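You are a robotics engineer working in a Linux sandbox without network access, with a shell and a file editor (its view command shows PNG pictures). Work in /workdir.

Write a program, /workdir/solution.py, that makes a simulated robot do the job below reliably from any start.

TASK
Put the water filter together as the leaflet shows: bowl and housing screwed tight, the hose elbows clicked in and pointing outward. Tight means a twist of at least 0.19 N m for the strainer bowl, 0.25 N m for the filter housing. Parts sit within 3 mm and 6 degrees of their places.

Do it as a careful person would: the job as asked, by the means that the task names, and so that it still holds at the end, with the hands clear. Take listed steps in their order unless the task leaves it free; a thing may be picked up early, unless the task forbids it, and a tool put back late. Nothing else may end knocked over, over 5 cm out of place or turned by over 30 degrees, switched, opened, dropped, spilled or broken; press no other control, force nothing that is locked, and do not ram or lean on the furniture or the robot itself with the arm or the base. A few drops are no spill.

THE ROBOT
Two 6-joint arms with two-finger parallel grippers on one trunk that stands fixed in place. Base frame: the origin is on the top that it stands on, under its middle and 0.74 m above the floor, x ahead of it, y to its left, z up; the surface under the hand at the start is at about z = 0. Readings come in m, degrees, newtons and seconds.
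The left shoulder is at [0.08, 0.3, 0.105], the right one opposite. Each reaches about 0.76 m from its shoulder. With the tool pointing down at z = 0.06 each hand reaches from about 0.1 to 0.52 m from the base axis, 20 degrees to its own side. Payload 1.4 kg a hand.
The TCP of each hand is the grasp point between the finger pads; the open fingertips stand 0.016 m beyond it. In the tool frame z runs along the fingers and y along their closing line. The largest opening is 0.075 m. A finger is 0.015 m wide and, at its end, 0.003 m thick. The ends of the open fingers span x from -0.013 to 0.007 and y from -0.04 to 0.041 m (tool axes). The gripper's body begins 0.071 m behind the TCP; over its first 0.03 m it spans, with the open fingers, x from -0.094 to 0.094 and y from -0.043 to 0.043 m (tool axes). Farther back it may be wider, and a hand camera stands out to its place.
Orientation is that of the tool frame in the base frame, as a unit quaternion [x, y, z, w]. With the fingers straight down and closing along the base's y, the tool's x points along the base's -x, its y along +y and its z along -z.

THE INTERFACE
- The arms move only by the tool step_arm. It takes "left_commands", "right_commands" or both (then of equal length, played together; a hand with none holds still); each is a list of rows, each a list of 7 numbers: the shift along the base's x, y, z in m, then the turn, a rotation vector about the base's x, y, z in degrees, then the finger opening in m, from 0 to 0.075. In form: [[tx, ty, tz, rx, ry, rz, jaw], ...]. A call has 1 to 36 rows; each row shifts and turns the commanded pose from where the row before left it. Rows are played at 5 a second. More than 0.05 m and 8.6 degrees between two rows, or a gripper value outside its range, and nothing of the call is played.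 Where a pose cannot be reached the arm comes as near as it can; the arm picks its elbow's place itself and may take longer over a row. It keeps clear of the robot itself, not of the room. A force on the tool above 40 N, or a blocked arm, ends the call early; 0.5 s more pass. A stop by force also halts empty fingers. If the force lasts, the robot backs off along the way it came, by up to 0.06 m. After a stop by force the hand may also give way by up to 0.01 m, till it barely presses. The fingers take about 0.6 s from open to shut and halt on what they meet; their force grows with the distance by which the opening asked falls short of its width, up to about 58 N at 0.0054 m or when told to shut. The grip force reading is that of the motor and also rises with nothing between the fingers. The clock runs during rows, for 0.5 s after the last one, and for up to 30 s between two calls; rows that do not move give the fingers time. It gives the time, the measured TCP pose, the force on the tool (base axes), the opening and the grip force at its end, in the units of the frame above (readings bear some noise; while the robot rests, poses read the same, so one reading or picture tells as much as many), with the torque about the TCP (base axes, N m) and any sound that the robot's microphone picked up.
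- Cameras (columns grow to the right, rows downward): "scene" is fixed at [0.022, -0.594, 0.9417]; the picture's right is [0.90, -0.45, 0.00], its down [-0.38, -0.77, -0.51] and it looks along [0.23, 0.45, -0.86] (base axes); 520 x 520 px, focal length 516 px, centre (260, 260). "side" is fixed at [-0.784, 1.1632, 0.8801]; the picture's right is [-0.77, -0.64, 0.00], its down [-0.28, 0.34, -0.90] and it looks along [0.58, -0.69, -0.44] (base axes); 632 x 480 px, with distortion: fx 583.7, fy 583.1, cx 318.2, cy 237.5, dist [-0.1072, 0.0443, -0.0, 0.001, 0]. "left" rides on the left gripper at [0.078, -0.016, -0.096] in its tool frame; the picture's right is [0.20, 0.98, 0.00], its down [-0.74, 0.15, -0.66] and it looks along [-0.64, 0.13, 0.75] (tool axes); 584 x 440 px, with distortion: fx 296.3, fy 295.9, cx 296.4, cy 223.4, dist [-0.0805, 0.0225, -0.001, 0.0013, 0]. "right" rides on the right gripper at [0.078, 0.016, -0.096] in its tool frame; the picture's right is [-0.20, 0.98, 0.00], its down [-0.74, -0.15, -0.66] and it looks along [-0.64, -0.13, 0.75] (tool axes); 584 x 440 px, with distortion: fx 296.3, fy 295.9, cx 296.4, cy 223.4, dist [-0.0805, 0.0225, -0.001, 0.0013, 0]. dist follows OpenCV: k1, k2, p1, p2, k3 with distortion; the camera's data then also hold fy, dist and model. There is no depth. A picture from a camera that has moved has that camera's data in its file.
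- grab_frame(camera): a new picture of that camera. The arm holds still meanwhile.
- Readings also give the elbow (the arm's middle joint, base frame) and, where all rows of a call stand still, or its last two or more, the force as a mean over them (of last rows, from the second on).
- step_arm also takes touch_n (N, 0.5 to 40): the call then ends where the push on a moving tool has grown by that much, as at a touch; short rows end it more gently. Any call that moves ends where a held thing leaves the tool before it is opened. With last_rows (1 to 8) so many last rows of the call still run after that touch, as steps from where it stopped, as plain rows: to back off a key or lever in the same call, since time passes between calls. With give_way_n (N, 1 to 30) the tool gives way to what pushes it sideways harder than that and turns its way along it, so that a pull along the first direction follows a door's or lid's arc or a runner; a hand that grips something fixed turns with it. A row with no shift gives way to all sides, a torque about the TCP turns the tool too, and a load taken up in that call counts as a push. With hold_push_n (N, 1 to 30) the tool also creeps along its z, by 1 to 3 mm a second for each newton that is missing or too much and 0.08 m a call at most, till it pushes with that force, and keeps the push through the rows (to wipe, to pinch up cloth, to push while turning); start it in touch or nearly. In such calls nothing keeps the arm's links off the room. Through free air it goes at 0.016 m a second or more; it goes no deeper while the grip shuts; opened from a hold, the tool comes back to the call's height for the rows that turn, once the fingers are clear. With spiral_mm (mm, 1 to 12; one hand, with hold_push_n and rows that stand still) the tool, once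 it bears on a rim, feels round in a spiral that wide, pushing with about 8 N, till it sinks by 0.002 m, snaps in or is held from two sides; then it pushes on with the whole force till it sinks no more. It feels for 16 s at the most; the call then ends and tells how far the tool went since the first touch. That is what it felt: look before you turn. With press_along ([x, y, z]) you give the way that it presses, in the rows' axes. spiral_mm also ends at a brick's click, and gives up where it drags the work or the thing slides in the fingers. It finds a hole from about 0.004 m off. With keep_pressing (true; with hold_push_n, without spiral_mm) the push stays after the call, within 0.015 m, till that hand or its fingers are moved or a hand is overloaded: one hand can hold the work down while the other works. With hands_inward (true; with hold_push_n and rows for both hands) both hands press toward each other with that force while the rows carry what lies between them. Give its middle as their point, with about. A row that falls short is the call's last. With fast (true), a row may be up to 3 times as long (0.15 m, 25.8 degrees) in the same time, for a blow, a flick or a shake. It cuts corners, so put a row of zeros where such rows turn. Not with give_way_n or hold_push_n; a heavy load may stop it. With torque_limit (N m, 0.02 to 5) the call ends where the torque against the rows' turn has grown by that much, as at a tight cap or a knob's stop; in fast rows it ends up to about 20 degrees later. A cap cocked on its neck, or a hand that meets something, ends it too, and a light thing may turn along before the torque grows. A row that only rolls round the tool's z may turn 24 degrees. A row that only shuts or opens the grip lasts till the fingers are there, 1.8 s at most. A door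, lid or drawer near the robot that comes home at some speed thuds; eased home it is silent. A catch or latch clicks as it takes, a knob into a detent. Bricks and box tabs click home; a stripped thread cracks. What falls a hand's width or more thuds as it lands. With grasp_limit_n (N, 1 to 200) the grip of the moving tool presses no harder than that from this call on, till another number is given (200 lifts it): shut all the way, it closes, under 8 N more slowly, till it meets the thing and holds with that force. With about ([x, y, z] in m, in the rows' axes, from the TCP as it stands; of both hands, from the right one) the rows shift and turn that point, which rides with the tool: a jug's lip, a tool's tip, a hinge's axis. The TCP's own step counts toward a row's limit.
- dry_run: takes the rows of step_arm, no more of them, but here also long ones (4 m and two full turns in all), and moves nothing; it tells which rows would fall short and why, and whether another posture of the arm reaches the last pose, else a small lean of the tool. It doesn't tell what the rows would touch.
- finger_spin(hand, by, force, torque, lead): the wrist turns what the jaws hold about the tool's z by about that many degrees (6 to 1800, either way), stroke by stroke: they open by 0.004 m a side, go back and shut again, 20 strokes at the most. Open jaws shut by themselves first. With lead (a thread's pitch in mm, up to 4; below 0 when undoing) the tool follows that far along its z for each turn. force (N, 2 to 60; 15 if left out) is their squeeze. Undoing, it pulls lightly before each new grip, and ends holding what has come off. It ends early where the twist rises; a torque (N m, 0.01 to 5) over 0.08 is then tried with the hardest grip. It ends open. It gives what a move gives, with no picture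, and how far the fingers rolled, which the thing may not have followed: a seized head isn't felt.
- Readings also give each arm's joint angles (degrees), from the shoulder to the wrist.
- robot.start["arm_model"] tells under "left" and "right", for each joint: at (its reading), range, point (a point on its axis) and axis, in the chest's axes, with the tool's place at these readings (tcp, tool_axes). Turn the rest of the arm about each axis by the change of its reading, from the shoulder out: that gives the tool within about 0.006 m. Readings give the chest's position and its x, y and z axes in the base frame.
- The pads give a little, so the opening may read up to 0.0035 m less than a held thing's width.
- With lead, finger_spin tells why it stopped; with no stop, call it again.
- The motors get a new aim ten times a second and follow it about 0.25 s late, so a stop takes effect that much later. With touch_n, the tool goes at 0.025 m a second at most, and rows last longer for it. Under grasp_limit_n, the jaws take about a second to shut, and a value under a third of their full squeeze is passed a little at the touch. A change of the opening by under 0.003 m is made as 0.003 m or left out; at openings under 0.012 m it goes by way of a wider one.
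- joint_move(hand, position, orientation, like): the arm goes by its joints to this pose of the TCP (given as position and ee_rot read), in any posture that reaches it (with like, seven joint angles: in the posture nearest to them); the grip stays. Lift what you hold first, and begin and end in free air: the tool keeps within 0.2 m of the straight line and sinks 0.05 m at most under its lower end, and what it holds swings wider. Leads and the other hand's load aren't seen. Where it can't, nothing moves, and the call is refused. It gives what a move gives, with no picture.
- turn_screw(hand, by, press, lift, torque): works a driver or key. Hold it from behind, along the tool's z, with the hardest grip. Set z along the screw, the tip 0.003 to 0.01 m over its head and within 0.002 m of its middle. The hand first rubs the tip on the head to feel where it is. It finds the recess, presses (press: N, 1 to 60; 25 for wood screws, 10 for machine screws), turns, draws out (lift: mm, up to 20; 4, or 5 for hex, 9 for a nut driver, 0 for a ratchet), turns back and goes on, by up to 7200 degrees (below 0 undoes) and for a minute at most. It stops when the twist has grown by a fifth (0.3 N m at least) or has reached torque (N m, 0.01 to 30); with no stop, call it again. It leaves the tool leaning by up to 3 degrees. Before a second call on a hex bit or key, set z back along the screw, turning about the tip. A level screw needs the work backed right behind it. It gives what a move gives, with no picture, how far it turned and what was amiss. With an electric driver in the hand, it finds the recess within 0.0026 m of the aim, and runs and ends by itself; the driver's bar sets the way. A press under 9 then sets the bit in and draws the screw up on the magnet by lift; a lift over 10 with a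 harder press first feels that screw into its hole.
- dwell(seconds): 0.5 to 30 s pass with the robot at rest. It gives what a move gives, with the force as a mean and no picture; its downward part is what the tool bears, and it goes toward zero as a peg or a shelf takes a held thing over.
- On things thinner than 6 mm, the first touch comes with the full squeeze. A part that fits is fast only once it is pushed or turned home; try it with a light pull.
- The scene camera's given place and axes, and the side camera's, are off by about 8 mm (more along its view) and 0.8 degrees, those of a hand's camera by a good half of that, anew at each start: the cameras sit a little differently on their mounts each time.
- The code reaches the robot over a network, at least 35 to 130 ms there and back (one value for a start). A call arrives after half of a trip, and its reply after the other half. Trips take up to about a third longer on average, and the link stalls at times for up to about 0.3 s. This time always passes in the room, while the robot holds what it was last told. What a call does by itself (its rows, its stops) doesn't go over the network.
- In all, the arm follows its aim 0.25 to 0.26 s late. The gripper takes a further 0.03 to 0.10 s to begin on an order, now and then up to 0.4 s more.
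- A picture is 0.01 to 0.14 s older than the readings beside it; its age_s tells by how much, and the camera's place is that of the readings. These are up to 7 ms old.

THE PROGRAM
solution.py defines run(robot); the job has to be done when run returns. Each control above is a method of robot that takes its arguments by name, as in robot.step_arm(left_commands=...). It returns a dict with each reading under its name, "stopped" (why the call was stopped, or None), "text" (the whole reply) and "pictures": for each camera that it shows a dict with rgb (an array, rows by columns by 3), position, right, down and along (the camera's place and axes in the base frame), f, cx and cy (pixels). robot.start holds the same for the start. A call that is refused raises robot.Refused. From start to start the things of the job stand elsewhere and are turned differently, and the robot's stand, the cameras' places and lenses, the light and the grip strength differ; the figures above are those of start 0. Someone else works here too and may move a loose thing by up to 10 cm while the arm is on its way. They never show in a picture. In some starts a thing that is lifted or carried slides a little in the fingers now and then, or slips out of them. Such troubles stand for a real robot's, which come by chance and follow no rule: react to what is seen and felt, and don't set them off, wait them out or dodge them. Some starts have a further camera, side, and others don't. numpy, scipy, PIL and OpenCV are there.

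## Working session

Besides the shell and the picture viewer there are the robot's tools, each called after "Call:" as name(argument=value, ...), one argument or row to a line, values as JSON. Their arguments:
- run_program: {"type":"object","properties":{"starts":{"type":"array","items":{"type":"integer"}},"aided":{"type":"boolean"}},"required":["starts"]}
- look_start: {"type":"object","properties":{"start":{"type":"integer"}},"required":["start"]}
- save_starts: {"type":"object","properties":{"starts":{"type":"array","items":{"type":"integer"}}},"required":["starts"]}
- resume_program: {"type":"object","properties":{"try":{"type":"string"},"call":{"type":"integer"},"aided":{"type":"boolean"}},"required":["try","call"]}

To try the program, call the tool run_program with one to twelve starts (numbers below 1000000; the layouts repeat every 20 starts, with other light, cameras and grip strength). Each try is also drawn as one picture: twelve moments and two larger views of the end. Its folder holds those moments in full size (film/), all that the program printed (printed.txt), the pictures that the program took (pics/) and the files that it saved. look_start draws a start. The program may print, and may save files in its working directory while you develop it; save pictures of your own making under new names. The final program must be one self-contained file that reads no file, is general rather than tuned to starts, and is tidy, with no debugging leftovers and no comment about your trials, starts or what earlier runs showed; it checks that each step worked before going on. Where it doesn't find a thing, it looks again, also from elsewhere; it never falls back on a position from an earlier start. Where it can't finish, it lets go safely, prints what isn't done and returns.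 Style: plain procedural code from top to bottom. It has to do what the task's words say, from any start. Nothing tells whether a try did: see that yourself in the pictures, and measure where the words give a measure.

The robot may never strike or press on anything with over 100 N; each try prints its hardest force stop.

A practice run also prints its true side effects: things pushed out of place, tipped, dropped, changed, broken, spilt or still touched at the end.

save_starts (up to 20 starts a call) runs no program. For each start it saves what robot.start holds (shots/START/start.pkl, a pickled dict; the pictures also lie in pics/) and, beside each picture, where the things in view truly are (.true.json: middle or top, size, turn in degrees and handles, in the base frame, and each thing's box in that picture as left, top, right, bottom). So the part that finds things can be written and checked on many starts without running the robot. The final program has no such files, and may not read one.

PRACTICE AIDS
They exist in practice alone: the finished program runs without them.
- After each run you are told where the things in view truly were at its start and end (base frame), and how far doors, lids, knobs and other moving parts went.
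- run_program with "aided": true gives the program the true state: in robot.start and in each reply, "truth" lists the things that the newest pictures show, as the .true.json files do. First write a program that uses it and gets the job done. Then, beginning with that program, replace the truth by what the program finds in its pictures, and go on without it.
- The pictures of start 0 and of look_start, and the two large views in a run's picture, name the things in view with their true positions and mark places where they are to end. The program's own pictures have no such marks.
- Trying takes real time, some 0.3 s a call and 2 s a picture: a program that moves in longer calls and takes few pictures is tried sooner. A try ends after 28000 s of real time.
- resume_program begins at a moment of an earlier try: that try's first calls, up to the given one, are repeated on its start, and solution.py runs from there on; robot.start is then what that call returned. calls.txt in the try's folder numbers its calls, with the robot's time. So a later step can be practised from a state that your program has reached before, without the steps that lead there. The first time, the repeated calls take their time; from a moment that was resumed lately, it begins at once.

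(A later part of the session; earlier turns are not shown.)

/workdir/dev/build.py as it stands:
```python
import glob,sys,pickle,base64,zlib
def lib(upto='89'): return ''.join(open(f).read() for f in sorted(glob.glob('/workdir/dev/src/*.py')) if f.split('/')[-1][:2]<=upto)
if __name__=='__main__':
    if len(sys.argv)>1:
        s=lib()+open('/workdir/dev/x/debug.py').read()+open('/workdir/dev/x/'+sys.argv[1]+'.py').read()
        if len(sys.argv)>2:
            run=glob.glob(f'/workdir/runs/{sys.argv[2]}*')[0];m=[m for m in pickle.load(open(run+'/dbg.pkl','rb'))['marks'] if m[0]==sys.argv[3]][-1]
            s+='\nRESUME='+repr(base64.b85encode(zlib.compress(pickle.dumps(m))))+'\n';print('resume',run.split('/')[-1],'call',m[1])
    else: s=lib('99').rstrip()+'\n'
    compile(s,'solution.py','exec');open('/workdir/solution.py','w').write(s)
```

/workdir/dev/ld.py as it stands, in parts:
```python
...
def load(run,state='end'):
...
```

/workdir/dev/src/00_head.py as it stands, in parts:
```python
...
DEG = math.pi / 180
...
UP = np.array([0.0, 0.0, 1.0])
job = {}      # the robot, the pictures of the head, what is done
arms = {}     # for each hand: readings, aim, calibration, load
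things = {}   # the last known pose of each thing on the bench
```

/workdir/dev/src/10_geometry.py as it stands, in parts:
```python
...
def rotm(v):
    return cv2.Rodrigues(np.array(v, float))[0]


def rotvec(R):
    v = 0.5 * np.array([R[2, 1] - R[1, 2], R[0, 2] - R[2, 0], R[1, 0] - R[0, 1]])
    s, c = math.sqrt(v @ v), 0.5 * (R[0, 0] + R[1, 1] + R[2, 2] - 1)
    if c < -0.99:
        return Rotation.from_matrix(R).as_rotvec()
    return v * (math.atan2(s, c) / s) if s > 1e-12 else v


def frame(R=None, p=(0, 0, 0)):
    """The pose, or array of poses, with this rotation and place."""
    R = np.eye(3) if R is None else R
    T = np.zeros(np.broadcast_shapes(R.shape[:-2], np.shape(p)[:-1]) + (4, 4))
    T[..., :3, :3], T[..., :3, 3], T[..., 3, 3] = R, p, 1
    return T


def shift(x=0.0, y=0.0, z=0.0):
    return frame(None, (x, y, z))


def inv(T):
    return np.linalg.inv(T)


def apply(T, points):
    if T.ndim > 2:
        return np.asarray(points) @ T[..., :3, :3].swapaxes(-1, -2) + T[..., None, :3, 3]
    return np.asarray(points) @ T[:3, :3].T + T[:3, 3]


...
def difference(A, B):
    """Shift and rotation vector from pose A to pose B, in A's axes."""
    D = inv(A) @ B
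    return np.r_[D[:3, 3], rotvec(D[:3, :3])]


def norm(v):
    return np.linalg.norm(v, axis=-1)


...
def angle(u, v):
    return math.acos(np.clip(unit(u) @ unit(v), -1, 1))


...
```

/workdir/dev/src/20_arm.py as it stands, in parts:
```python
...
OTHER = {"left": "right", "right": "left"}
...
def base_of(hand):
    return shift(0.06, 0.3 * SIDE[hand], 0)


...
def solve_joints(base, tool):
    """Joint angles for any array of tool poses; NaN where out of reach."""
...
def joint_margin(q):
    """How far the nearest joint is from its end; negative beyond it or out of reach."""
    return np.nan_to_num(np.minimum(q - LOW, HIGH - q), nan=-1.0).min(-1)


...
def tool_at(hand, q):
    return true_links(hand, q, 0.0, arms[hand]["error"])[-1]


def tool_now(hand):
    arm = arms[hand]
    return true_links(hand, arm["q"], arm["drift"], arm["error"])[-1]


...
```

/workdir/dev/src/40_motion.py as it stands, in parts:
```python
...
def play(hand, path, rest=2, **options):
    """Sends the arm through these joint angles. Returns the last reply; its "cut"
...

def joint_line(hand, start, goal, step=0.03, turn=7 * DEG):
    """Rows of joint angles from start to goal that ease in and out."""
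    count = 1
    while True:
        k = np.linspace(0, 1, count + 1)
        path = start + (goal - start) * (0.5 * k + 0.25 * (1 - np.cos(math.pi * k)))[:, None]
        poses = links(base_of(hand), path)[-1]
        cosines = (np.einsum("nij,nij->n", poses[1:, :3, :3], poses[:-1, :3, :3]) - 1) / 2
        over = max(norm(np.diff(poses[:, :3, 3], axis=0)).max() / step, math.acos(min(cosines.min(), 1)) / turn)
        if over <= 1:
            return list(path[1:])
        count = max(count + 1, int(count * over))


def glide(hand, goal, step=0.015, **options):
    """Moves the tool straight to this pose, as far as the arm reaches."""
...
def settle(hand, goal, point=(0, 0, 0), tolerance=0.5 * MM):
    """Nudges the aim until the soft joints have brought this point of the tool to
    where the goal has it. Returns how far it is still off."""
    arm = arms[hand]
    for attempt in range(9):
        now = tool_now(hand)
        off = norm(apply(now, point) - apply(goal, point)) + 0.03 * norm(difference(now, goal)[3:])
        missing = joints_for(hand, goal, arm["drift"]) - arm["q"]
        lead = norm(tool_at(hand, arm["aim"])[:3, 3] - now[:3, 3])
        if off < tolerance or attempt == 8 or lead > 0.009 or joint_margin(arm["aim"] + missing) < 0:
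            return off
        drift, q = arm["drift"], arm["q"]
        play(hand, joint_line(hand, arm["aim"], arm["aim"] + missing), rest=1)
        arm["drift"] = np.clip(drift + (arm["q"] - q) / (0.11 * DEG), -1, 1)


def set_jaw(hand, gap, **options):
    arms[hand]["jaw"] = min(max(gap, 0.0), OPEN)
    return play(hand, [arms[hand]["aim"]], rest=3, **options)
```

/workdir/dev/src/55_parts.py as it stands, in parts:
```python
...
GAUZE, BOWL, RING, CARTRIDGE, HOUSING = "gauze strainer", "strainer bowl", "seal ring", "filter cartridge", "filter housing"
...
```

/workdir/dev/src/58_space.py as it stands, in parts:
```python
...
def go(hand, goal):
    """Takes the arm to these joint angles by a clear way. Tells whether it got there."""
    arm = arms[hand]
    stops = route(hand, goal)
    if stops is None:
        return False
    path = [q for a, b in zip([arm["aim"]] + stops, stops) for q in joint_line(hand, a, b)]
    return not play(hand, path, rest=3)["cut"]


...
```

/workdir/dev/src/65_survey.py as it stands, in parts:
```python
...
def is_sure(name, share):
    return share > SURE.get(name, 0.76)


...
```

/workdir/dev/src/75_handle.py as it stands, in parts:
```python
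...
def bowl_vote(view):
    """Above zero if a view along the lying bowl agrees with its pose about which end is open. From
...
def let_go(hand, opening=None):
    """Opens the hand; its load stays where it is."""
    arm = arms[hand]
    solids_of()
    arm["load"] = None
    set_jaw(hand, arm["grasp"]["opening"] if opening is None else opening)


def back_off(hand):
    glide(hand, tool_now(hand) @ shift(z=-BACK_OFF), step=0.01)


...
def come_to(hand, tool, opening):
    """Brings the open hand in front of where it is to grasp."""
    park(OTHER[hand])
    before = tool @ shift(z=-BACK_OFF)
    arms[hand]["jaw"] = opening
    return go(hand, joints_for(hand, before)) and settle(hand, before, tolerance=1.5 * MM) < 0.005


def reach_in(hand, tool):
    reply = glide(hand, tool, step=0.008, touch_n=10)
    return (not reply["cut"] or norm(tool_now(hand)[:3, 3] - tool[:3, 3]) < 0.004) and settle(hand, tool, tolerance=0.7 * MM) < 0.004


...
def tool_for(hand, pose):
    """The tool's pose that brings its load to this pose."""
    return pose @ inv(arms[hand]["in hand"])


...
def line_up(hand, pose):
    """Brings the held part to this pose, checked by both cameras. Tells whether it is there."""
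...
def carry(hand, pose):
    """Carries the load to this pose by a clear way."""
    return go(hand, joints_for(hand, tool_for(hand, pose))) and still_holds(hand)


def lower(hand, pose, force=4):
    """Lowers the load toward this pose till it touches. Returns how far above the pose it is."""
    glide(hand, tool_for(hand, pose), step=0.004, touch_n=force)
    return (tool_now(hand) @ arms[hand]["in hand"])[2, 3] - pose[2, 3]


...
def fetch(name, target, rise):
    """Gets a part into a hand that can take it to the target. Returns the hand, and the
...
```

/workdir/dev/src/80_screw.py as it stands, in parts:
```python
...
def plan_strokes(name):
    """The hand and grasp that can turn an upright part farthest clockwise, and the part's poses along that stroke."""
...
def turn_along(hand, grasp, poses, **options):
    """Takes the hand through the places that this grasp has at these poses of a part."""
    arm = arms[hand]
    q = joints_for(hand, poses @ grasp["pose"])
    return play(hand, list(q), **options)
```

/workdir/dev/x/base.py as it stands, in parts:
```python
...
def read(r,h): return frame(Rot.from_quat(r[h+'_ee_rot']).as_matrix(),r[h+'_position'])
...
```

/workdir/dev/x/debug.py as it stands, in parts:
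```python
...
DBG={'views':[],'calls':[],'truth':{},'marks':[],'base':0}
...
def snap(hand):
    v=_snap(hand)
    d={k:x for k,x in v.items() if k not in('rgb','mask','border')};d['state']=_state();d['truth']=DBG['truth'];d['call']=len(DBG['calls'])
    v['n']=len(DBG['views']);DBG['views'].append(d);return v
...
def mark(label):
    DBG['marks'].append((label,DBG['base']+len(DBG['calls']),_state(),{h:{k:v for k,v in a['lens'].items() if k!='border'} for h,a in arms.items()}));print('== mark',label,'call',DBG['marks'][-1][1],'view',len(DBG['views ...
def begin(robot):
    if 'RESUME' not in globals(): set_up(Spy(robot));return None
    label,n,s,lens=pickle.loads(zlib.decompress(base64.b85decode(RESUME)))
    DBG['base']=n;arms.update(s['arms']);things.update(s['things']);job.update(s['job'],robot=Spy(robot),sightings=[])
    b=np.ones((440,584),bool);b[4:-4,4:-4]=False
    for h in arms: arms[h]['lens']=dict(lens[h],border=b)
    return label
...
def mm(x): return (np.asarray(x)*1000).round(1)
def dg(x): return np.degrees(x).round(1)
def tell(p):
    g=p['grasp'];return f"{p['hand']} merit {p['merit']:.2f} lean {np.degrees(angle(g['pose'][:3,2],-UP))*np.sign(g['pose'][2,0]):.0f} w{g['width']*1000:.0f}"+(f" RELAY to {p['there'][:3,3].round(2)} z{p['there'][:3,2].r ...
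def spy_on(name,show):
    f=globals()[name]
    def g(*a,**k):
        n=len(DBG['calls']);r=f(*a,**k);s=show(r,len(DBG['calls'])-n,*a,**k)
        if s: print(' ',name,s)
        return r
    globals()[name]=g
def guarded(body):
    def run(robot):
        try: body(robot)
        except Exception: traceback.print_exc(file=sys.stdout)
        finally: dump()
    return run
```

View /tmp/a.png

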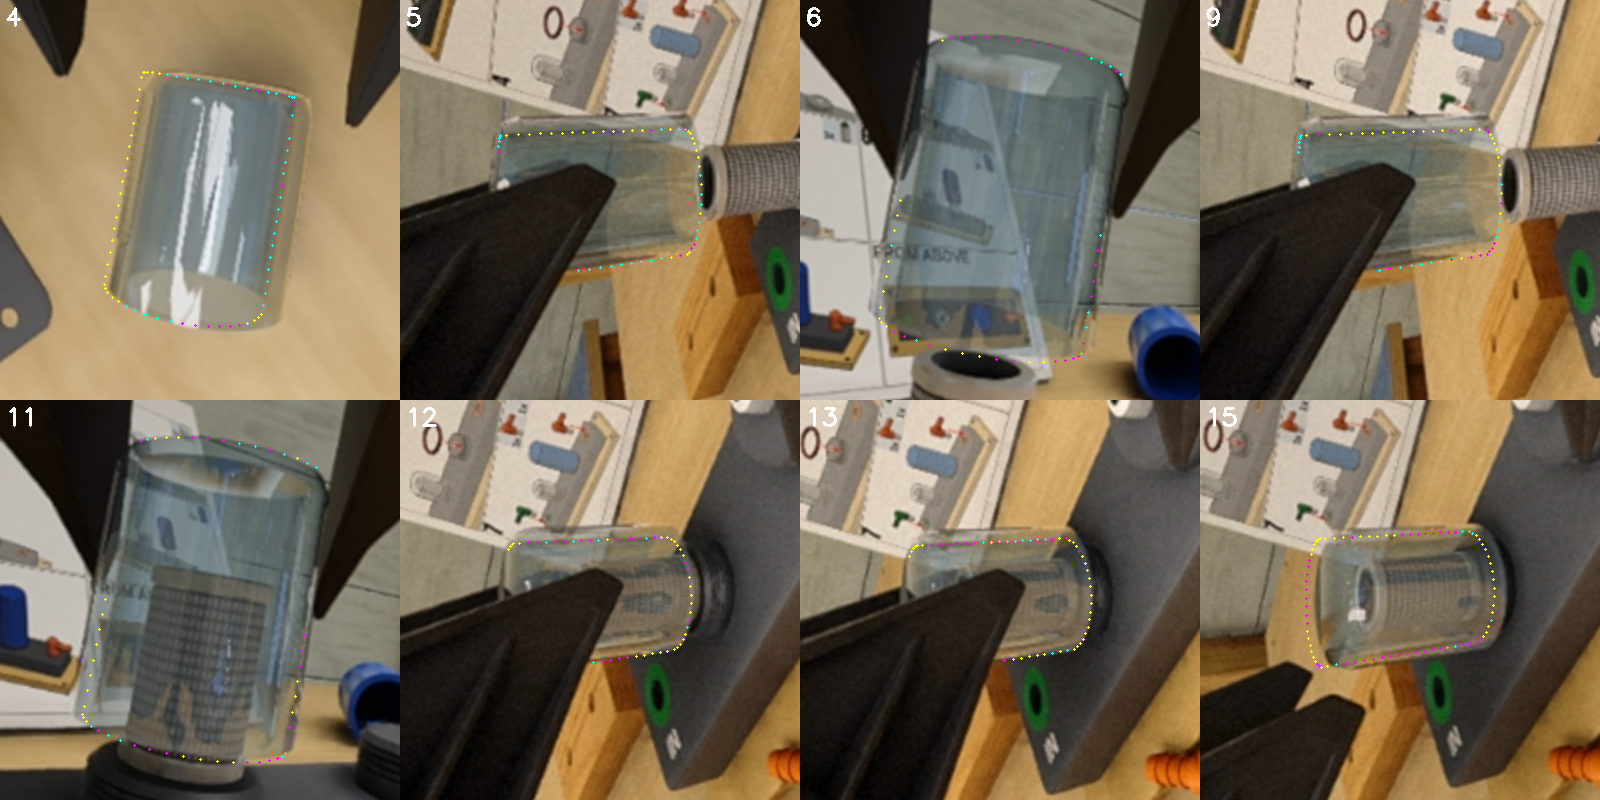

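```bash
cd /workdir/dev; cat > x/spies.py <<'E'
spy_on('find_in',lambda r,n,name,*a:f'{name} {r[0]:.2f}/{r[2]}' if not is_sure(name,r[0]-0.08) else '')
spy_on('settle',lambda r,n,*a,**k:f'{r*1000:.1f}mm {n} calls' if r>0.002 else '')
spy_on('plan_for',lambda r,n,name,*a:name+' '+tell(r))
spy_on('pick',lambda r,n,*a:'' if r else 'FAILED')
spy_on('go',lambda r,n,*a:'' if r else f'FAILED after {n}')
spy_on('find_open_end',lambda r,n,views:str([(v['n'],round(float(bowl_vote(v)),1)) for v in views]))
spy_on('close_on',lambda r,n,hand,*a:f"{r} gap {mm(arms[hand]['gap'])} force {DBG['calls'][-1][2][hand+'_grasp_force']}")
def held(r,n,hand,views):
    a=arms[hand];d=difference(inv(a['grasp']['pose']),a['in hand']);return f"{r} views {[v['n'] for v in views]} vs nominal {mm(d[:3])} {dg(d[3:])}"
spy_on('measure_load',held)
def inhead(T): return apply(inv(things['head']),T[:3,3])
E
sed -i "s#open('/workdir/dev/x/debug.py').read()+#open('/workdir/dev/x/debug.py').read()+open('/workdir/dev/x/spies.py').read()+#" build.py
cat > x/e9.py <<'E'
def body(robot):
    at=begin(robot)
    name=BOWL;things[name]=things['head']@shift(-0.048,0,0.05);job['level']=0
    hand,grasp,poses=plan_strokes(name);arm=arms[hand];print(hand,len(poses),dg(angle(grasp['pose'][:3,2],-UP)))
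    print(come_to(hand,poses[0]@grasp['pose'],grasp['opening']),reach_in(hand,poses[0]@grasp['pose']))
    def state(r):
        P=tool_now(hand)@inv(grasp['pose']);d=difference(poses[0],P)
        print('  pos',mm(inhead(P)-[-0.048,0,0]),'rot',dg(d[3:]),'F',arm['force'],'T',arm['torque'],'gap',mm(arm['gap']),'lead',mm(tool_at(hand,arm['aim'])[:3,3]-tool_now(hand)[:3,3]))
    for k in range(9):
        set_jaw(hand,0.0,grasp_limit_n=20);r=play(hand,[arm['aim']]);state(r)
        down=np.array([shift(z=-0.002-0.001*i/len(poses))@P for i,P in enumerate(poses)])
        r=turn_along(hand,grasp,down,torque_limit=0.35);state(r)
        if k==0 or r['cut']: print(r['text'][:1200])
        cut=r['cut']
        set_jaw(hand,grasp['opening'])
        P=tool_now(hand)@inv(grasp['pose']);i=np.argmin([norm(difference(Q,P)[3:]) for Q in poses])
        turn_along(hand,grasp,poses[i::-1]);settle(hand,poses[0]@grasp['pose'])
        if k%2==0 or cut: snap(hand)
        mark(f'stroke {k}')
        if cut: break
    back_off(hand);snap(hand)
run=guarded(body)
E
python3 build.py e9 011_start0 'bowl on'
```

```text
resume 011_start0 call 179
```

Call:
resume_program(
  try="011_start0",
  call=179,
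)

```text
start 0: the program ran to its end; ended at 684 s after 128 calls; force stops 0; side effects: none; picture: runs/012_start0/film.png
truly, at the start (base frame, m): gauze strainer middle [0.287, 0.211, 0.02], turned -105.0 degrees; seal ring middle [0.271, -0.29, 0.02], turned 65.0 degrees; filter cartridge middle [0.287, -0.459, 0.04], turned 159.0 degrees; strainer bowl middle [0.162, 0.207, 0.024], turned 65.0 degrees; filter housing middle [0.502, -0.279, 0.029], turned -43.0 degrees; hose elbow middle [0.26, 0.431, 0.008], turned 85.0 degrees; hose elbow middle [0.219, 0.08, 0.014], turned 53.0 degrees; elbow block middle [0.375, 0.29, 0.013], turned -90.0 degrees; seal rest middle [0.271, -0.29, 0.009], turned -115.0 degrees; filter leaflet middle [0.591, 0.039, 0.133], turned -82.0 degrees
truly, at the end (base frame, m): gauze strainer middle [0.3, 0.047, 0.074], turned -135.0 degrees; seal ring middle [0.271, -0.29, 0.02], turned 65.0 degrees; filter cartridge middle [0.287, -0.459, 0.04], turned 159.0 degrees; strainer bowl middle [0.3, 0.048, 0.071], turned 128.0 degrees; filter housing middle [0.502, -0.279, 0.029], turned -43.0 degrees; hose elbow middle [0.26, 0.431, 0.008], turned 85.0 degrees; hose elbow middle [0.219, 0.08, 0.014], turned 53.0 degrees; seal rest middle [0.271, -0.29, 0.009], turned -115.0 degrees; elbow block middle [0.375, 0.29, 0.013], turned -90.0 degrees; filter leaflet middle [0.591, 0.039, 0.133], turned -82.0 degrees
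angles: [-30.0, -19.4, 0.0, 101.8, 81.5, 89.9, -0.1]
right_elbow: [0.001, -0.266, 0.354]
left joints allow a turn about the tool's z of: [50.0, -190.0]
chest position: [-0.0, -0.0001, 0.105]
chest axes: [[1.0, 0.0, 0.0], [0.0, 1.0, 0.0], [0.0, 0.0, 1.0]]
  settle 2.8mm 8 calls
== mark stroke 0 call 206 view 1
  pos [ 0.7 -0.9 49. ] rot [-0.2  0.3  0.2] F [-0.56  0.72 -0.07] T [-0.2  -0.09  0.05] gap 47.0 lead [-1.2  0.7  0.7]
  pos [-0.4  0.2 48. ] rot [  -1.     0.1 -149.5] F [-0.31 -0.47  1.41] T [0.1  0.05 0.04] gap 47.2 lead [-0.6 -0.8 -0.9]
== mark stroke 1 call 213 view 1
  pos [ 0.2  0.2 51.1] rot [-0.  -0.2  0.2] F [ 0.17  0.3  -0.1 ] T [-0.02  0.   -0.03] gap 47.4 lead [-0.8  1.1  1.4]
  pos [ 0.1  0.2 49.7] rot [  -0.8    0.  -149.3] F [-0.99  0.26  2.6 ] T [-0.13 -0.18  0.02] gap 47.4 lead [-0.5 -0.2 -2.7]
== mark stroke 2 call 226 view 2
  pos [ 0.1  0.2 50. ] rot [-0.3  0.1  0.1] F [ 0.12 -0.79 -0.18] T [ 0.08  0.07 -0.05] gap 46.7 lead [-1.3  0.4  1.7]
  pos [ 0.7 -0.  48.7] rot [  -1.3   -0.4 -149.4] F [ 0.49 -0.94  2.54] T [0.1  0.19 0.04] gap 46.7 lead [-0.3 -0.1 -1.6]
== mark stroke 3 call 239 view 2
  pos [ 0.4 -0.  49.3] rot [-0.2  0.2  0.1] F [ 0.07 -0.5  -0.15] T [ 0.08  0.02 -0.03] gap 47.2 lead [-1.8  0.6  2.2]
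  pos [-0.2  0.4 48. ] rot [  -0.6   -0.1 -149.3] F [ 0.6  -0.26  1.46] T [0.01 0.15 0.05] gap 47.2 lead [-0.5 -0.6 -0.9]
== mark stroke 4 call 253 view 3
  pos [ 0.   0.6 51.7] rot [-0.3 -0.2 -0. ] F [-0.23  0.63  0.  ] T [-0.05 -0.05 -0.06] gap 47.4 lead [-1.  -0.8  3.4]
  pos [ 0.5  0.4 50.1] rot [  -1.2   -0.7 -149.3] F [ 0.53 -1.36  4.79] T [0.07 0.1  0.05] gap 47.2 lead [-0.6 -0.3 -3. ]
== mark stroke 5 call 266 view 3
  pos [ 0.1  0.1 49. ] rot [-0.1  0.   0.2] F [-0.03 -0.35  0.05] T [0.06 0.04 0.03] gap 46.7 lead [-1.6  0.4  3.9]
  pos [ 0.5  0.1 47.8] rot [  -1.    -0.6 -149.5] F [ 0.15 -0.58  3.6 ] T [0.15 0.14 0.07] gap 46.7 lead [-0.3 -0.2 -0.8]
== mark stroke 6 call 278 view 4
  pos [ 0.3  0.2 49.3] rot [-0.1 -0.   0. ] F [ 0.01  0.46 -0.04] T [-0.03  0.01  0.  ] gap 47.4 lead [-1.1 -0.1  4.6]
  pos [-1.2  1.  46.6] rot [  -1.1   -0.4 -146.2] F [-0.63 -0.32  2.72] T [-0.05 -0.03  0.53] gap 47.4 lead [-1.1 -1.9  0.5]
== mark stroke 7 call 291 view 4
  pos [ 0.2  0.1 49.3] rot [ 0.  -0.2 -0.1] F [-0.01 -0.57  0.2 ] T [0.06 0.03 0.03] gap 47.0 lead [-2.2  0.   5.2]
  pos [ 2.5 -0.7 47.1] rot [  -1.9   -0.7 -146.8] F [-0.83 -0.94  0.78] T [0.03 0.05 0.42] gap 47.2 lead [0.3 1.4 0. ]
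== mark stroke 8 call 305 view 5
```

```bash
cd /workdir/dev; head -c 2600 ../runs/012_start0/printed.txt; python3 - <<'E'
exec(open('/workdir/dev/gfit.py').read())
D,V=load('012_start0');cmd=None
for i,(n,kw,r) in enumerate(D['calls'][:62]):
    if 'left_commands' not in kw: continue
    R=np.array(kw['left_commands']);p=np.array(r['left_position'])
    cmd=p if cmd is None else cmd+R[:,:3].sum(0)
    print(i,len(R),mm(R[:,:3].sum(0)),'cmd-p',mm(cmd-p),'p',mm(p),r['left_force'],[k for k in kw if k!='left_commands'],R[-1,6])
E
```

```text
left 26 8.0
True True
  pos [ 0.   0.2 49.8] rot [0.3 0.  0. ] F [0.1  0.6  1.69] T [-0.09 -0.03 -0.01] gap 47.0 lead [-1.6  0.6 -0.9]
  pos [ 0.4  0.1 48.5] rot [  -1.1   -0.1 -149.7] F [-0.33 -0.55  1.65] T [0.06 0.03 0.03] gap 46.9 lead [-0.5 -0.1 -1.4]
time: 467.2
left_position: [0.2938, 0.0517, 0.0941]
left_ee_rot: [0.836, 0.538, -0.101, 0.047]
left_force: [0.0, -1.0, 2.9]
left_mean force: [-0.33, -0.55, 1.65]
left_ft_torque: [0.06, 0.03, 0.03]
left_finger_gap: 0.0469
left_grasp_force: 16.9
left_joint angles: [47.4, 16.0, 0.0, 92.1, 68.6, 77.6, -66.7]
left_elbow: [0.1229, 0.2319, 0.3589]
right_position: [0.2261, -0.396, 0.2031]
right_ee_rot: [0.255, 0.957, -0.036, 0.136]
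right_force: [0.5, -1.1, -1.4]
right_mean force: [0.04, 0.06, -0.19]
right_ft_torque: [0.01, -0.01, 0.01]
right_finger_gap: 0.0
right_grasp_force: 41.2
right_joint angles: [-30.0, -19.4, 0.0, 101.8, 81.5, 89.9, -0.1]
right_elbow: [0.001, -0.266, 0.354]
left joints allow a turn about the tool's z of: [50.0, -190.0]
chest position: [-0.0, -0.0001, 0.105]
chest axes: [[1.0, 0.0, 0.0], [0.0, 1.0, 0.0], [0.0, 0.0, 1.0]]
  settle 2.8mm 8 calls
== mark stroke 0 call 206 view 1
  pos [ 0.7 -0.9 49. ] rot [-0.2  0.3  0.2] F [-0.56  0.72 -0.07] T [-0.2  -0.09  0.05] gap 47.0 lead [-1.2  0.7  0.7]
  pos [-0.4  0.2 48. ] rot [  -1.     0.1 -149.5] F [-0.31 -0.47  1.41] T [0.1  0.05 0.04] gap 47.2 lead [-0.6 -0.8 -0.9]
== mark stroke 1 call 213 view 1
  pos [ 0.2  0.2 51.1] rot [-0.  -0.2  0.2] F [ 0.17  0.3  -0.1 ] T [-0.02  0.   -0.03] gap 47.4 lead [-0.8  1.1  1.4]
  pos [ 0.1  0.2 49.7] rot [  -0.8    0.  -149.3] F [-0.99  0.26  2.6 ] T [-0.13 -0.18  0.02] gap 47.4 lead [-0.5 -0.2 -2.7]
== mark stroke 2 call 226 view 2
  pos [ 0.1  0.2 50. ] rot [-0.3  0.1  0.1] F [ 0.12 -0.79 -0.18] T [ 0.08  0.07 -0.05] gap 46.7 lead [-1.3  0.4  1.7]
  pos [ 0.7 -0.  48.7] rot [  -1.3   -0.4 -149.4] F [ 0.49 -0.94  2.54] T [0.1  0.19 0.04] gap 46.7 lead [-0.3 -0.1 -1.6]
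== mark stroke 3 call 239 view 2
  pos [ 0.4 -0.  49.3] rot [-0.2  0.2  0.1] F [ 0.07 -0.5  -0.15] T [ 0.08  0.02 -0.03] gap 47.2 lead [-1.8  0.6  2.2]
  pos [-0.2  0.4 48. ] rot [  -0.6   -0.1 -149.3] F [ 0.6  -0.26  1.46] T [0.01 0.15 0.05] gap 47.2 lead [-0.5 -0.6 -0.9]
== mark stroke 4 call 253 view 3
  pos [ 0.   0.6 51.7] rot [-0.3 -0.2 -0. ] F [-0.23  0.63  0.  ] T [-0.05 -0.05 -0.06] gap 47.4 lead [-1.  -0.8  3.4]
  pos [ 0.5  0.4 50.1] rot [  -1.2   -0.7 -149.3] F [ 0.53 -1.36  4.79] T [0.07 0.1  0.05] gap 47.2 lead [-0.6 -0.3 -3. ]
== mark stroke 5 call 266 view 3
  pos [ 0.1  0.1 49. ] rot [-0.1  0.   0.2] F [-0.03 -0.35  0.05] T1 20 [ 28.4 -32.7  23.6] cmd-p [0. 0. 0.] p [291.1  42.7 142.8] [-0.1, 0.9, -0.7] [] 0.064
2 2 [ 1.5 -0.1 -0.2] cmd-p [-0.9  1.4 -0.6] p [293.5  41.2 143.2] [0.3, -0.3, -0.5] [] 0.064
3 2 [-1.   1.4 -0.6] cmd-p [-1.5  1.3  1.2] p [293.1  42.7 140.9] [0.6, -1.5, 1.4] [] 0.064
4 2 [-0.5 -0.1  1.7] cmd-p [-1.5  0.9  2.6] p [292.6  43.  141.1] [-0.4, -0.1, -0.4] [] 0.064
5 2 [-0.1 -0.4  1.5] cmd-p [-2.1  1.2  0.8] p [293.   42.2 144.4] [-0.3, -0.1, 0.1] [] 0.064
6 2 [-0.9 -0.  -1.8] cmd-p [-3.3  1.4 -0.1] p [293.3  42.  143.5] [-0.2, -0.8, 1.0] [] 0.064
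7 2 [-1.2  0.2 -0.9] cmd-p [-2.9  0.5 -0.6] p [291.8  43.1 143.1] [0.6, -0.1, -0.3] [] 0.064
8 8 [  5.7   2.3 -45.1] cmd-p [-1.8  1.  -2. ] p [296.4  44.9  99.5] [0.2, -0.3, 0.0] ['touch_n'] 0.064
9 2 [ 1.7  0.8 -1.4] cmd-p [-2.4  1.3 -2.4] p [298.7  45.4  98.4] [-0.3, 0.4, 0.3] [] 0.064
10 2 [-0.6  0.3 -0.3] cmd-p [-2.5  1.2 -1.5] p [298.1  45.8  97.2] [-0.6, 0.1, -0.2] [] 0.064
11 2 [-0.3 -0.4  0.9] cmd-p [-2.   1.1 -0.8] p [297.4  45.5  97.4] [1.0, -0.7, 0.5] [] 0.064
12 2 [ 0.  -0.4  0.7] cmd-p [-1.9  0.7 -0.5] p [297.3  45.5  97.7] [-0.7, 0.9, -0.1] [] 0.064
13 4 [0. 0. 0.] cmd-p [-2.5  1.2 -0.7] p [297.9  45.   97.9] [-0.4, 1.5, 0.3] ['grasp_limit_n'] 0.0
14 3 [0. 0. 0.] cmd-p [-2.5  1.2 -0.7] p [297.9  45.   97.9] [0.1, 0.3, 2.3] [] 0.0
15 28 [-2.8  6.3 -4.5] cmd-p [-1.2  0.8 -1.4] p [293.8  51.7  94.1] [0.0, -1.0, 2.9] ['torque_limit'] 0.0
16 4 [0. 0. 0.] cmd-p [-1.3  0.4 -1.1] p [293.9  52.1  93.8] [0.1, 0.1, 0.7] [] 0.064
17 28 [ 4.  -6.7  5.5] cmd-p [-1.9  1.5  0.9] p [298.5  44.3  97.4] [0.5, -0.6, 0.1] [] 0.064
18 2 [-0.4  1.4  0.6] cmd-p [-2.1  2.   1.5] p [298.3  45.2  97.4] [0.4, -1.4, -0.2] [] 0.064
19 2 [-0.2  0.5  0.6] cmd-p [-2.6  2.3  2.3] p [298.5  45.3  97.2] [-0.1, -0.6, -0.8] [] 0.064
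20 2 [-0.5  0.4  0.8] cmd-p [-3.   1.6  2. ] p [298.5  46.4  98.4] [1.0, -0.5, -0.4] [] 0.064
21 2 [-0.5 -0.7 -0.4] cmd-p [-1.7  1.4  0.4] p [296.7  45.9  99.6] [1.0, -2.2, 0.8] [] 0.064
22 2 [ 0.6 -1.  -1.5] cmd-p [-2.2  0.5 -0.9] p [297.8  45.8  99.3] [1.8, -0.2, -0.2] [] 0.064
23 2 [-0.1 -0.5 -1.2] cmd-p [-2.6  1.2 -1.3] p [298.1  44.6  98.5] [1.2, -0.7, -0.1] [] 0.064
24 2 [-0.8  0.3 -0.5] cmd-p [-2.6  1.   0. ] p [297.2  45.1  96.7] [-0.1, 0.2, 0.2] [] 0.064
25 2 [ 0.1 -0.2  1.3] cmd-p [-1.3  0.   2. ] p [296.   45.9  96.1] [-0.2, 0.2, -0.3] [] 0.064
27 4 [0. 0. 0.] cmd-p [-2.3  1.1  0.9] p [297.   44.8  97.2] [-0.5, 1.1, -0.4] ['grasp_limit_n'] 0.0
28 3 [0. 0. 0.] cmd-p [-2.3  1.1  1. ] p [297.   44.8  97.1] [-0.9, 1.1, -0.1] [] 0.0
29 28 [-2.1  6.5 -5.4] cmd-p [-1.3  0.2 -0.9] p [293.9  52.3  93.6] [0.0, -0.3, 1.4] ['torque_limit'] 0.0
30 4 [0. 0. 0.] cmd-p [-1.6  0.5 -0.9] p [294.2  52.   93.6] [0.1, -0.6, 1.0] [] 0.064
31 28 [ 4.  -6.7  5.5] cmd-p [-2.3  1.7  2.2] p [298.9  44.1  96.1] [-0.1, -0.6, 0.8] [] 0.064
32 2 [-0.8  1.6  1.9] cmd-p [-1.7  1.3  2.8] p [297.5  46.1  97.4] [-0.4, 0.0, -0.7] [] 0.064
33 2 [ 0.2 -0.7  0.6] cmd-p [-2.1  1.2  2.5] p [298.1  45.4  98.3] [-1.2, -0.9, 0.8] [] 0.064
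34 4 [0. 0. 0.] cmd-p [-2.2  1.2  1.7] p [298.2  45.4  99.1] [0.1, 0.2, -0.4] ['grasp_limit_n'] 0.0
35 3 [0. 0. 0.] cmd-p [-2.2  1.2  1.7] p [298.2  45.4  99.1] [0.2, -0.3, 0.5] [] 0.0
36 28 [-3.4  5.8 -8.1] cmd-p [-1.2  0.7 -2.6] p [293.8  51.8  95.3] [-2.0, 1.0, 2.3] ['torque_limit'] 0.0
37 4 [0. 0. 0.] cmd-p [-0.9  0.8  0.7] p [293.5  51.7  92. ] [0.6, -0.6, 0.0] [] 0.064
38 28 [ 4.  -6.7  5.5] cmd-p [-1.4  1.   3.2] p [298.   44.8  95.1] [-0.2, -1.0, 0.7] [] 0.064
39 2 [0.  0.9 2.9] cmd-p [-0.8  1.2  4.6] p [297.5  45.5  96.6] [0.0, 0.2, 0.3] [] 0.064
40 2 [0.5 0.2 1.4] cmd-p [-0.9  1.1  3.7] p [298.1  45.8  98.9] [-0.1, 0.3, 0.1] [] 0.064
41 2 [-0.  -0.1 -0.9] cmd-p [-2.1  1.4  3.1] p [299.3  45.3  98.7] [0.6, -0.6, 0.0] [] 0.064
42 2 [-1.2  0.3 -0.7] cmd-p [-2.3  1.4  2.7] p [298.3  45.6  98.4] [-0.4, -0.4, -0.4] [] 0.064
43 2 [-0.5 -0.2 -0.4] cmd-p [-1.9  0.5  2. ] p [297.3  46.3  98.7] [-0.3, 0.4, -0.2] [] 0.064
44 2 [ 0.4 -1.  -0.6] cmd-p [-2.3  0.9  2. ] p [298.1  45.   98.1] [-0.3, -0.6, -0.2] [] 0.064
45 2 [-0.3  0.4 -0.1] cmd-p [-2.   0.6  2. ] p [297.5  45.6  98.1] [0.3, -0.7, 0.3] [] 0.064
47 4 [0. 0. 0.] cmd-p [-2.3  0.8  2. ] p [297.8  45.4  98.1] [0.3, -0.8, 0.9] ['grasp_limit_n'] 0.0
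48 3 [0. 0. 0.] cmd-p [-2.3  0.8  2. ] p [297.8  45.4  98.1] [0.3, -1.6, -0.4] [] 0.0
49 28 [-2.9  6.2 -7.4] cmd-p [-1.   0.9 -1.6] p [293.6  51.6  94.3] [-0.6, 0.1, 1.9] ['torque_limit'] 0.0
50 4 [0. 0. 0.] cmd-p [-1.4  1.1 -1.6] p [294.   51.4  94.3] [0.9, -0.1, 0.5] [] 0.064
51 28 [ 4.  -6.7  5.5] cmd-p [-1.6  2.1  4. ] p [298.2  43.7  94.3] [0.3, -0.4, 0.1] [] 0.064
52 2 [-0.2  2.   3.7] cmd-p [-1.5  1.5  4.6] p [297.9  46.3  97.4] [0.2, -0.8, -1.2] [] 0.064
53 2 [ 0.2 -0.6  0.6] cmd-p [-1.3  0.9  5.1] p [297.9  46.3  97.5] [-0.8, 0.8, 0.0] [] 0.064
54 2 [ 0.2 -0.6  0.6] cmd-p [-1.   0.9  4.2] p [297.8  45.7  99. ] [-0.4, 0.0, -0.6] [] 0.064
55 2 [-0.  -0.3 -0.9] cmd-p [-1.4  0.9  2.4] p [298.2  45.4  99.8] [-0.3, 0.3, -0.9] [] 0.064
56 2 [-0.2  0.2 -1.7] cmd-p [-2.1  1.   0.8] p [298.6  45.4  99.7] [-0.8, 0.2, -0.4] [] 0.064
57 2 [-0.5  0.3 -1.6] cmd-p [-2.   1.1  1.4] p [298.   45.6  97.5] [-0.1, -0.1, -0.7] [] 0.064
58 2 [-0.5 -0.4  0.6] cmd-p [-2.7  0.9  1.8] p [298.2  45.4  97.6] [0.0, 0.3, 0.5] [] 0.064
59 2 [-0.6 -0.2  0.5] cmd-p [-3.   1.4  2.5] p [297.9  44.7  97.4] [1.8, -1.3, 0.6] [] 0.064
60 4 [0. 0. 0.] cmd-p [-2.8  1.   2.5] p [297.7  45.1  97.4] [0.2, 0.4, -1.1] ['grasp_limit_n'] 0.0
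61 3 [0. 0. 0.] cmd-p [-2.8  1.1  2.5] p [297.7  45.   97.4] [0.1, -0.7, -0.4] [] 0.0
```

```bash
cd /workdir/dev; python3 - <<'E'
exec(open('/workdir/dev/gfit.py').read())
def series(run,hand,sel):
    D,V=load(run);C=None
    for i,(n,kw,r) in enumerate(D['calls']):
        if hand+'_commands' not in kw: continue
        R=np.array(kw[hand+'_commands']);P=frame(Rotation.from_quat(r[hand+'_ee_rot']).as_matrix(),r[hand+'_position'])
        if C is None or r['stopped']: C=P.copy();continue
        for row in R: C[:3,3]+=row[:3];C[:3,:3]=rotm(np.radians(row[3:6]))@C[:3,:3]
        if sel(i,R,kw): print(i,len(R),'cmd-p',mm(C[:3,3]-P[:3,3]),dg(rotvec(C[:3,:3]@P[:3,:3].T)),'dq',dg(solve_joints(base_of(hand),C)-solve_joints(base_of(hand),P)),r[hand+'_mean force'] if hand+'_mean force' in r else '')
series('012_start0','left',lambda i,R,kw:len(R)>20)
E
```

```text
15 28 cmd-p [-1.2  0.8 -1.4] [ 0.3 -0.2 -0.6] dq [-0.3 -0.2  0.5 -0.2  0.4 -0.3] [-0.33, -0.55, 1.65]
17 28 cmd-p [-1.9  1.5  0.9] [ 0.1 -0.1 -0. ] dq [-0.1 -0.6  0.5  0.   0.2  0.1] [0.45, -0.63, 0.46]
29 28 cmd-p [-1.3  0.2 -0.9] [ 0.2 -0.5 -0.8] dq [-0.4 -0.4  0.7 -0.4  0.5 -0.4] [-0.31, -0.47, 1.41]
31 28 cmd-p [-2.3  1.7  2.2] [ 0.1 -0.2  0.1] dq [-0.2 -0.8  0.4  0.2  0.3  0.3] [0.54, -0.77, -0.07]
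36 28 cmd-p [-1.2  0.7 -2.6] [ 0.1 -0.1 -1. ] dq [-0.2 -0.2  0.9 -0.5  0.1 -0.8] [-0.99, 0.26, 2.6]
38 28 cmd-p [-1.4  1.   3.2] [-0.3 -0.5 -0. ] dq [-0.1 -0.9  0.5 -0.1  0.1  0.1] [-0.49, 0.4, -0.4]
49 28 cmd-p [-1.   0.9 -1.6] [ 0.6 -0.2 -0.8] dq [-0.3  0.   0.3  0.   0.5 -0.5] [0.49, -0.94, 2.54]
51 28 cmd-p [-1.6  2.1  4. ] [-0.  -0.4  0.2] dq [-0.  -1.   0.3  0.3  0.3  0.2] [-0.39, 0.0, -0.33]
62 28 cmd-p [-1.2  0.4 -0.8] [ 0.1  0.  -1.1] dq [-0.2 -0.1  0.3  0.1  0.  -1. ] [0.6, -0.26, 1.46]
64 28 cmd-p [-1.7  0.2  4.8] [-0.2 -0.2 -0.2] dq [-0.2 -0.7 -0.2  0.6  0.   0. ] [0.07, -0.04, -0.03]
76 28 cmd-p [-1.3  0.7 -3. ] [ 0.6 -0.1 -1. ] dq [-0.3  0.1  0.5 -0.1  0.4 -0.7] [0.53, -1.36, 4.79]
78 28 cmd-p [-2.8  1.9  4.5] [-0.  -0.1 -0. ] dq [-0.1 -0.9  0.1  0.7  0.   0. ] [0.73, -0.6, 0.43]
89 28 cmd-p [-1.   0.8 -0.7] [ 0.4 -0.1 -0.7] dq [-0.2 -0.   0.2  0.2  0.3 -0.6] [0.15, -0.58, 3.6]
91 28 cmd-p [-1.8  1.3  5. ] [-0.4 -0.2  0.1] dq [ 0.  -0.9  0.1  0.5 -0.2  0.1] [0.15, -0.61, 0.06]
101 28 cmd-p [-1.8 -0.7  0.5] [ 0.2 -0.2 -4.1] dq [-0.6 -0.  -0.1  0.9  0.1 -3.6] [-0.63, -0.32, 2.72]
103 28 cmd-p [-1.8  1.5  6.4] [-0.3 -0.3 -0. ] dq [ 0.  -1.  -0.1  0.7 -0.1 -0. ] [-0.01, 0.24, -0.71]
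114 28 cmd-p [-0.4  2.5 -0.1] [ 1.  -0.5 -3.5] dq [-0.4  0.1 -0.1  1.1  0.9 -3.2] [-0.83, -0.94, 0.78]
116 28 cmd-p [-2.4  1.6  6.7] [-0.2 -0.2 -0. ] dq [-0.1 -1.  -0.2  0.9  0.   0.1] [0.1, -0.18, -0.19]
```

```bash
cd /workdir/dev; python3 - <<'E'
def sub(f,a,b):
    s=open(f).read(); assert s.count(a)==1,(f,a,s.count(a)); open(f,'w').write(s.replace(a,b))
sub('src/40_motion.py','''def joint_line(''','''def mend_aim(hand):
    """In free air the joints trail their aim by their friction only: any more is a shift of the robot's own aim."""
    arm = arms[hand]
    arm["aim"] = arm["q"] + np.clip(arm["aim"] - arm["q"], -0.4 * DEG, 0.4 * DEG)


def joint_line(''')
sub('src/40_motion.py','''        lead = norm(tool_at(hand, arm["aim"])[:3, 3] - now[:3, 3])
        if off < tolerance or attempt == 8 or lead > 0.009 or joint_margin(arm["aim"] + missing) < 0:
            return off
''','''        if off < tolerance or attempt == 8 or norm(arm["force"]) > 6 or joint_margin(arm["aim"] + missing) < 0:
            if off < 0.003:
                mend_aim(hand)
            return off
''')
sub('src/58_space.py','''    return not play(hand, path, rest=3)["cut"]''','''    cut = play(hand, path, rest=3)["cut"]
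    mend_aim(hand)
    return not cut''')
E
cat > x/e10.py <<'E'
def body(robot):
    at=begin(robot);h='left';mend_aim(h);back_off(h);things[BOWL]=things['head']@shift(-0.048,0,0.042)
    name=RING;seat=things['head']@shift(0.045,0,0.042)
    hand,there=fetch(name,seat,0.034);snap(hand);mark('ring held')
    hover=shift(z=0.021)@there
    print('carry',carry(hand,shift(z=0.034)@there));glide(hand,tool_for(hand,hover));print('line',line_up(hand,hover));mark('ring over')
    print('lower',mm(lower(hand,there,3)),arms[hand]['force'],arms[hand]['gap']);snap(OTHER[hand]);snap(hand)
    let_go(hand);snap(OTHER[hand]);back_off(hand);snap(OTHER[hand]);snap(hand);mark('ring on')
    name=CARTRIDGE;seat=things['head']@shift(0.045,0,0.058)
    hand,there=fetch(name,seat,0.022);mark('cartridge held')
    hover=shift(z=0.018)@there
    print('carry',carry(hand,hover),'line',line_up(hand,hover));mark('cartridge over')
    print('lower',mm(lower(hand,shift(z=-0.003)@there)),arms[hand]['force']);snap(OTHER[hand])
    let_go(hand);back_off(hand);snap(OTHER[hand]);mark('cartridge on')
run=guarded(body)
E
python3 build.py e10 012_start0 'stroke 8'
```

```text
resume 012_start0 call 305
```

Call:
resume_program(
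  try="012_start0",
  call=305,
)

```text
start 0: the program ran to its end; ended at 944 s after 132 calls; force stops 0; side effects: none; picture: runs/013_start0/film.png
truly, at the start (base frame, m): gauze strainer middle [0.287, 0.211, 0.02], turned -105.0 degrees; seal ring middle [0.271, -0.29, 0.02], turned 65.0 degrees; filter cartridge middle [0.287, -0.459, 0.04], turned 159.0 degrees; strainer bowl middle [0.162, 0.207, 0.024], turned 65.0 degrees; filter housing middle [0.502, -0.279, 0.029], turned -43.0 degrees; hose elbow middle [0.26, 0.431, 0.008], turned 85.0 degrees; hose elbow middle [0.219, 0.08, 0.014], turned 53.0 degrees; elbow block middle [0.375, 0.29, 0.013], turned -90.0 degrees; seal rest middle [0.271, -0.29, 0.009], turned -115.0 degrees; filter leaflet middle [0.591, 0.039, 0.133], turned -82.0 degrees
truly, at the end (base frame, m): gauze strainer middle [0.3, 0.047, 0.074], turned -135.0 degrees; seal ring middle [0.271, -0.288, 0.02], turned 59.0 degrees; filter cartridge middle [0.295, -0.463, 0.04], turned 159.0 degrees; strainer bowl middle [0.3, 0.048, 0.071], turned 128.0 degrees; filter housing middle [0.502, -0.279, 0.029], turned -43.0 degrees; hose elbow middle [0.26, 0.431, 0.008], turned 85.0 degrees; hose elbow middle [0.219, 0.08, 0.014], turned 53.0 degrees; seal rest middle [0.271, -0.29, 0.009], turned -115.0 degrees; elbow block middle [0.375, 0.29, 0.013], turned -90.0 degrees
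  plan_for seal ring right merit 0.49 lean -0 w57
  close_on False gap 30.6 force 3.2
  pick FAILED
  plan_for seal ring right merit 0.49 lean -0 w57
  close_on False gap 32.3 force 2.4
  pick FAILED
  plan_for seal ring right merit 0.49 lean -0 w57
  close_on False gap 31.5 force 2.7
  pick FAILED
  plan_for seal ring right merit 0.49 lean -0 w57
  close_on False gap 31.5 force 2.7
  pick FAILED
  plan_for seal ring right merit 0.49 lean -0 w57
  close_on False gap 31.4 force 2.8
  pick FAILED
  plan_for seal ring right merit 0.49 lean -0 w57
  close_on False gap 30.1 force 2.9
  pick FAILED
  plan_for seal ring right merit 0.49 lean -0 w57
  close_on False gap 30.1 force 3.5
  pick FAILED
  plan_for seal ring right merit 0.49 lean -0 w57
  close_on False gap 31.5 force 2.4
  pick FAILED
Traceback (most recent call last):
  File "solution.py", line 1871, in run
    try: body(robot)
         ~~~~^^^^^^^
  File "solution.py", line 1889, in body
    hand,there=fetch(name,seat,0.034);snap(hand);mark('ring held')
               ~~~~~^^^^^^^^^^^^^^^^^
  File "solution.py", line 1785, in fetch
    raise Unfinished(f"the {name} could not be picked up")
<run_path>.Unfinished: the seal ring could not be picked up
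```

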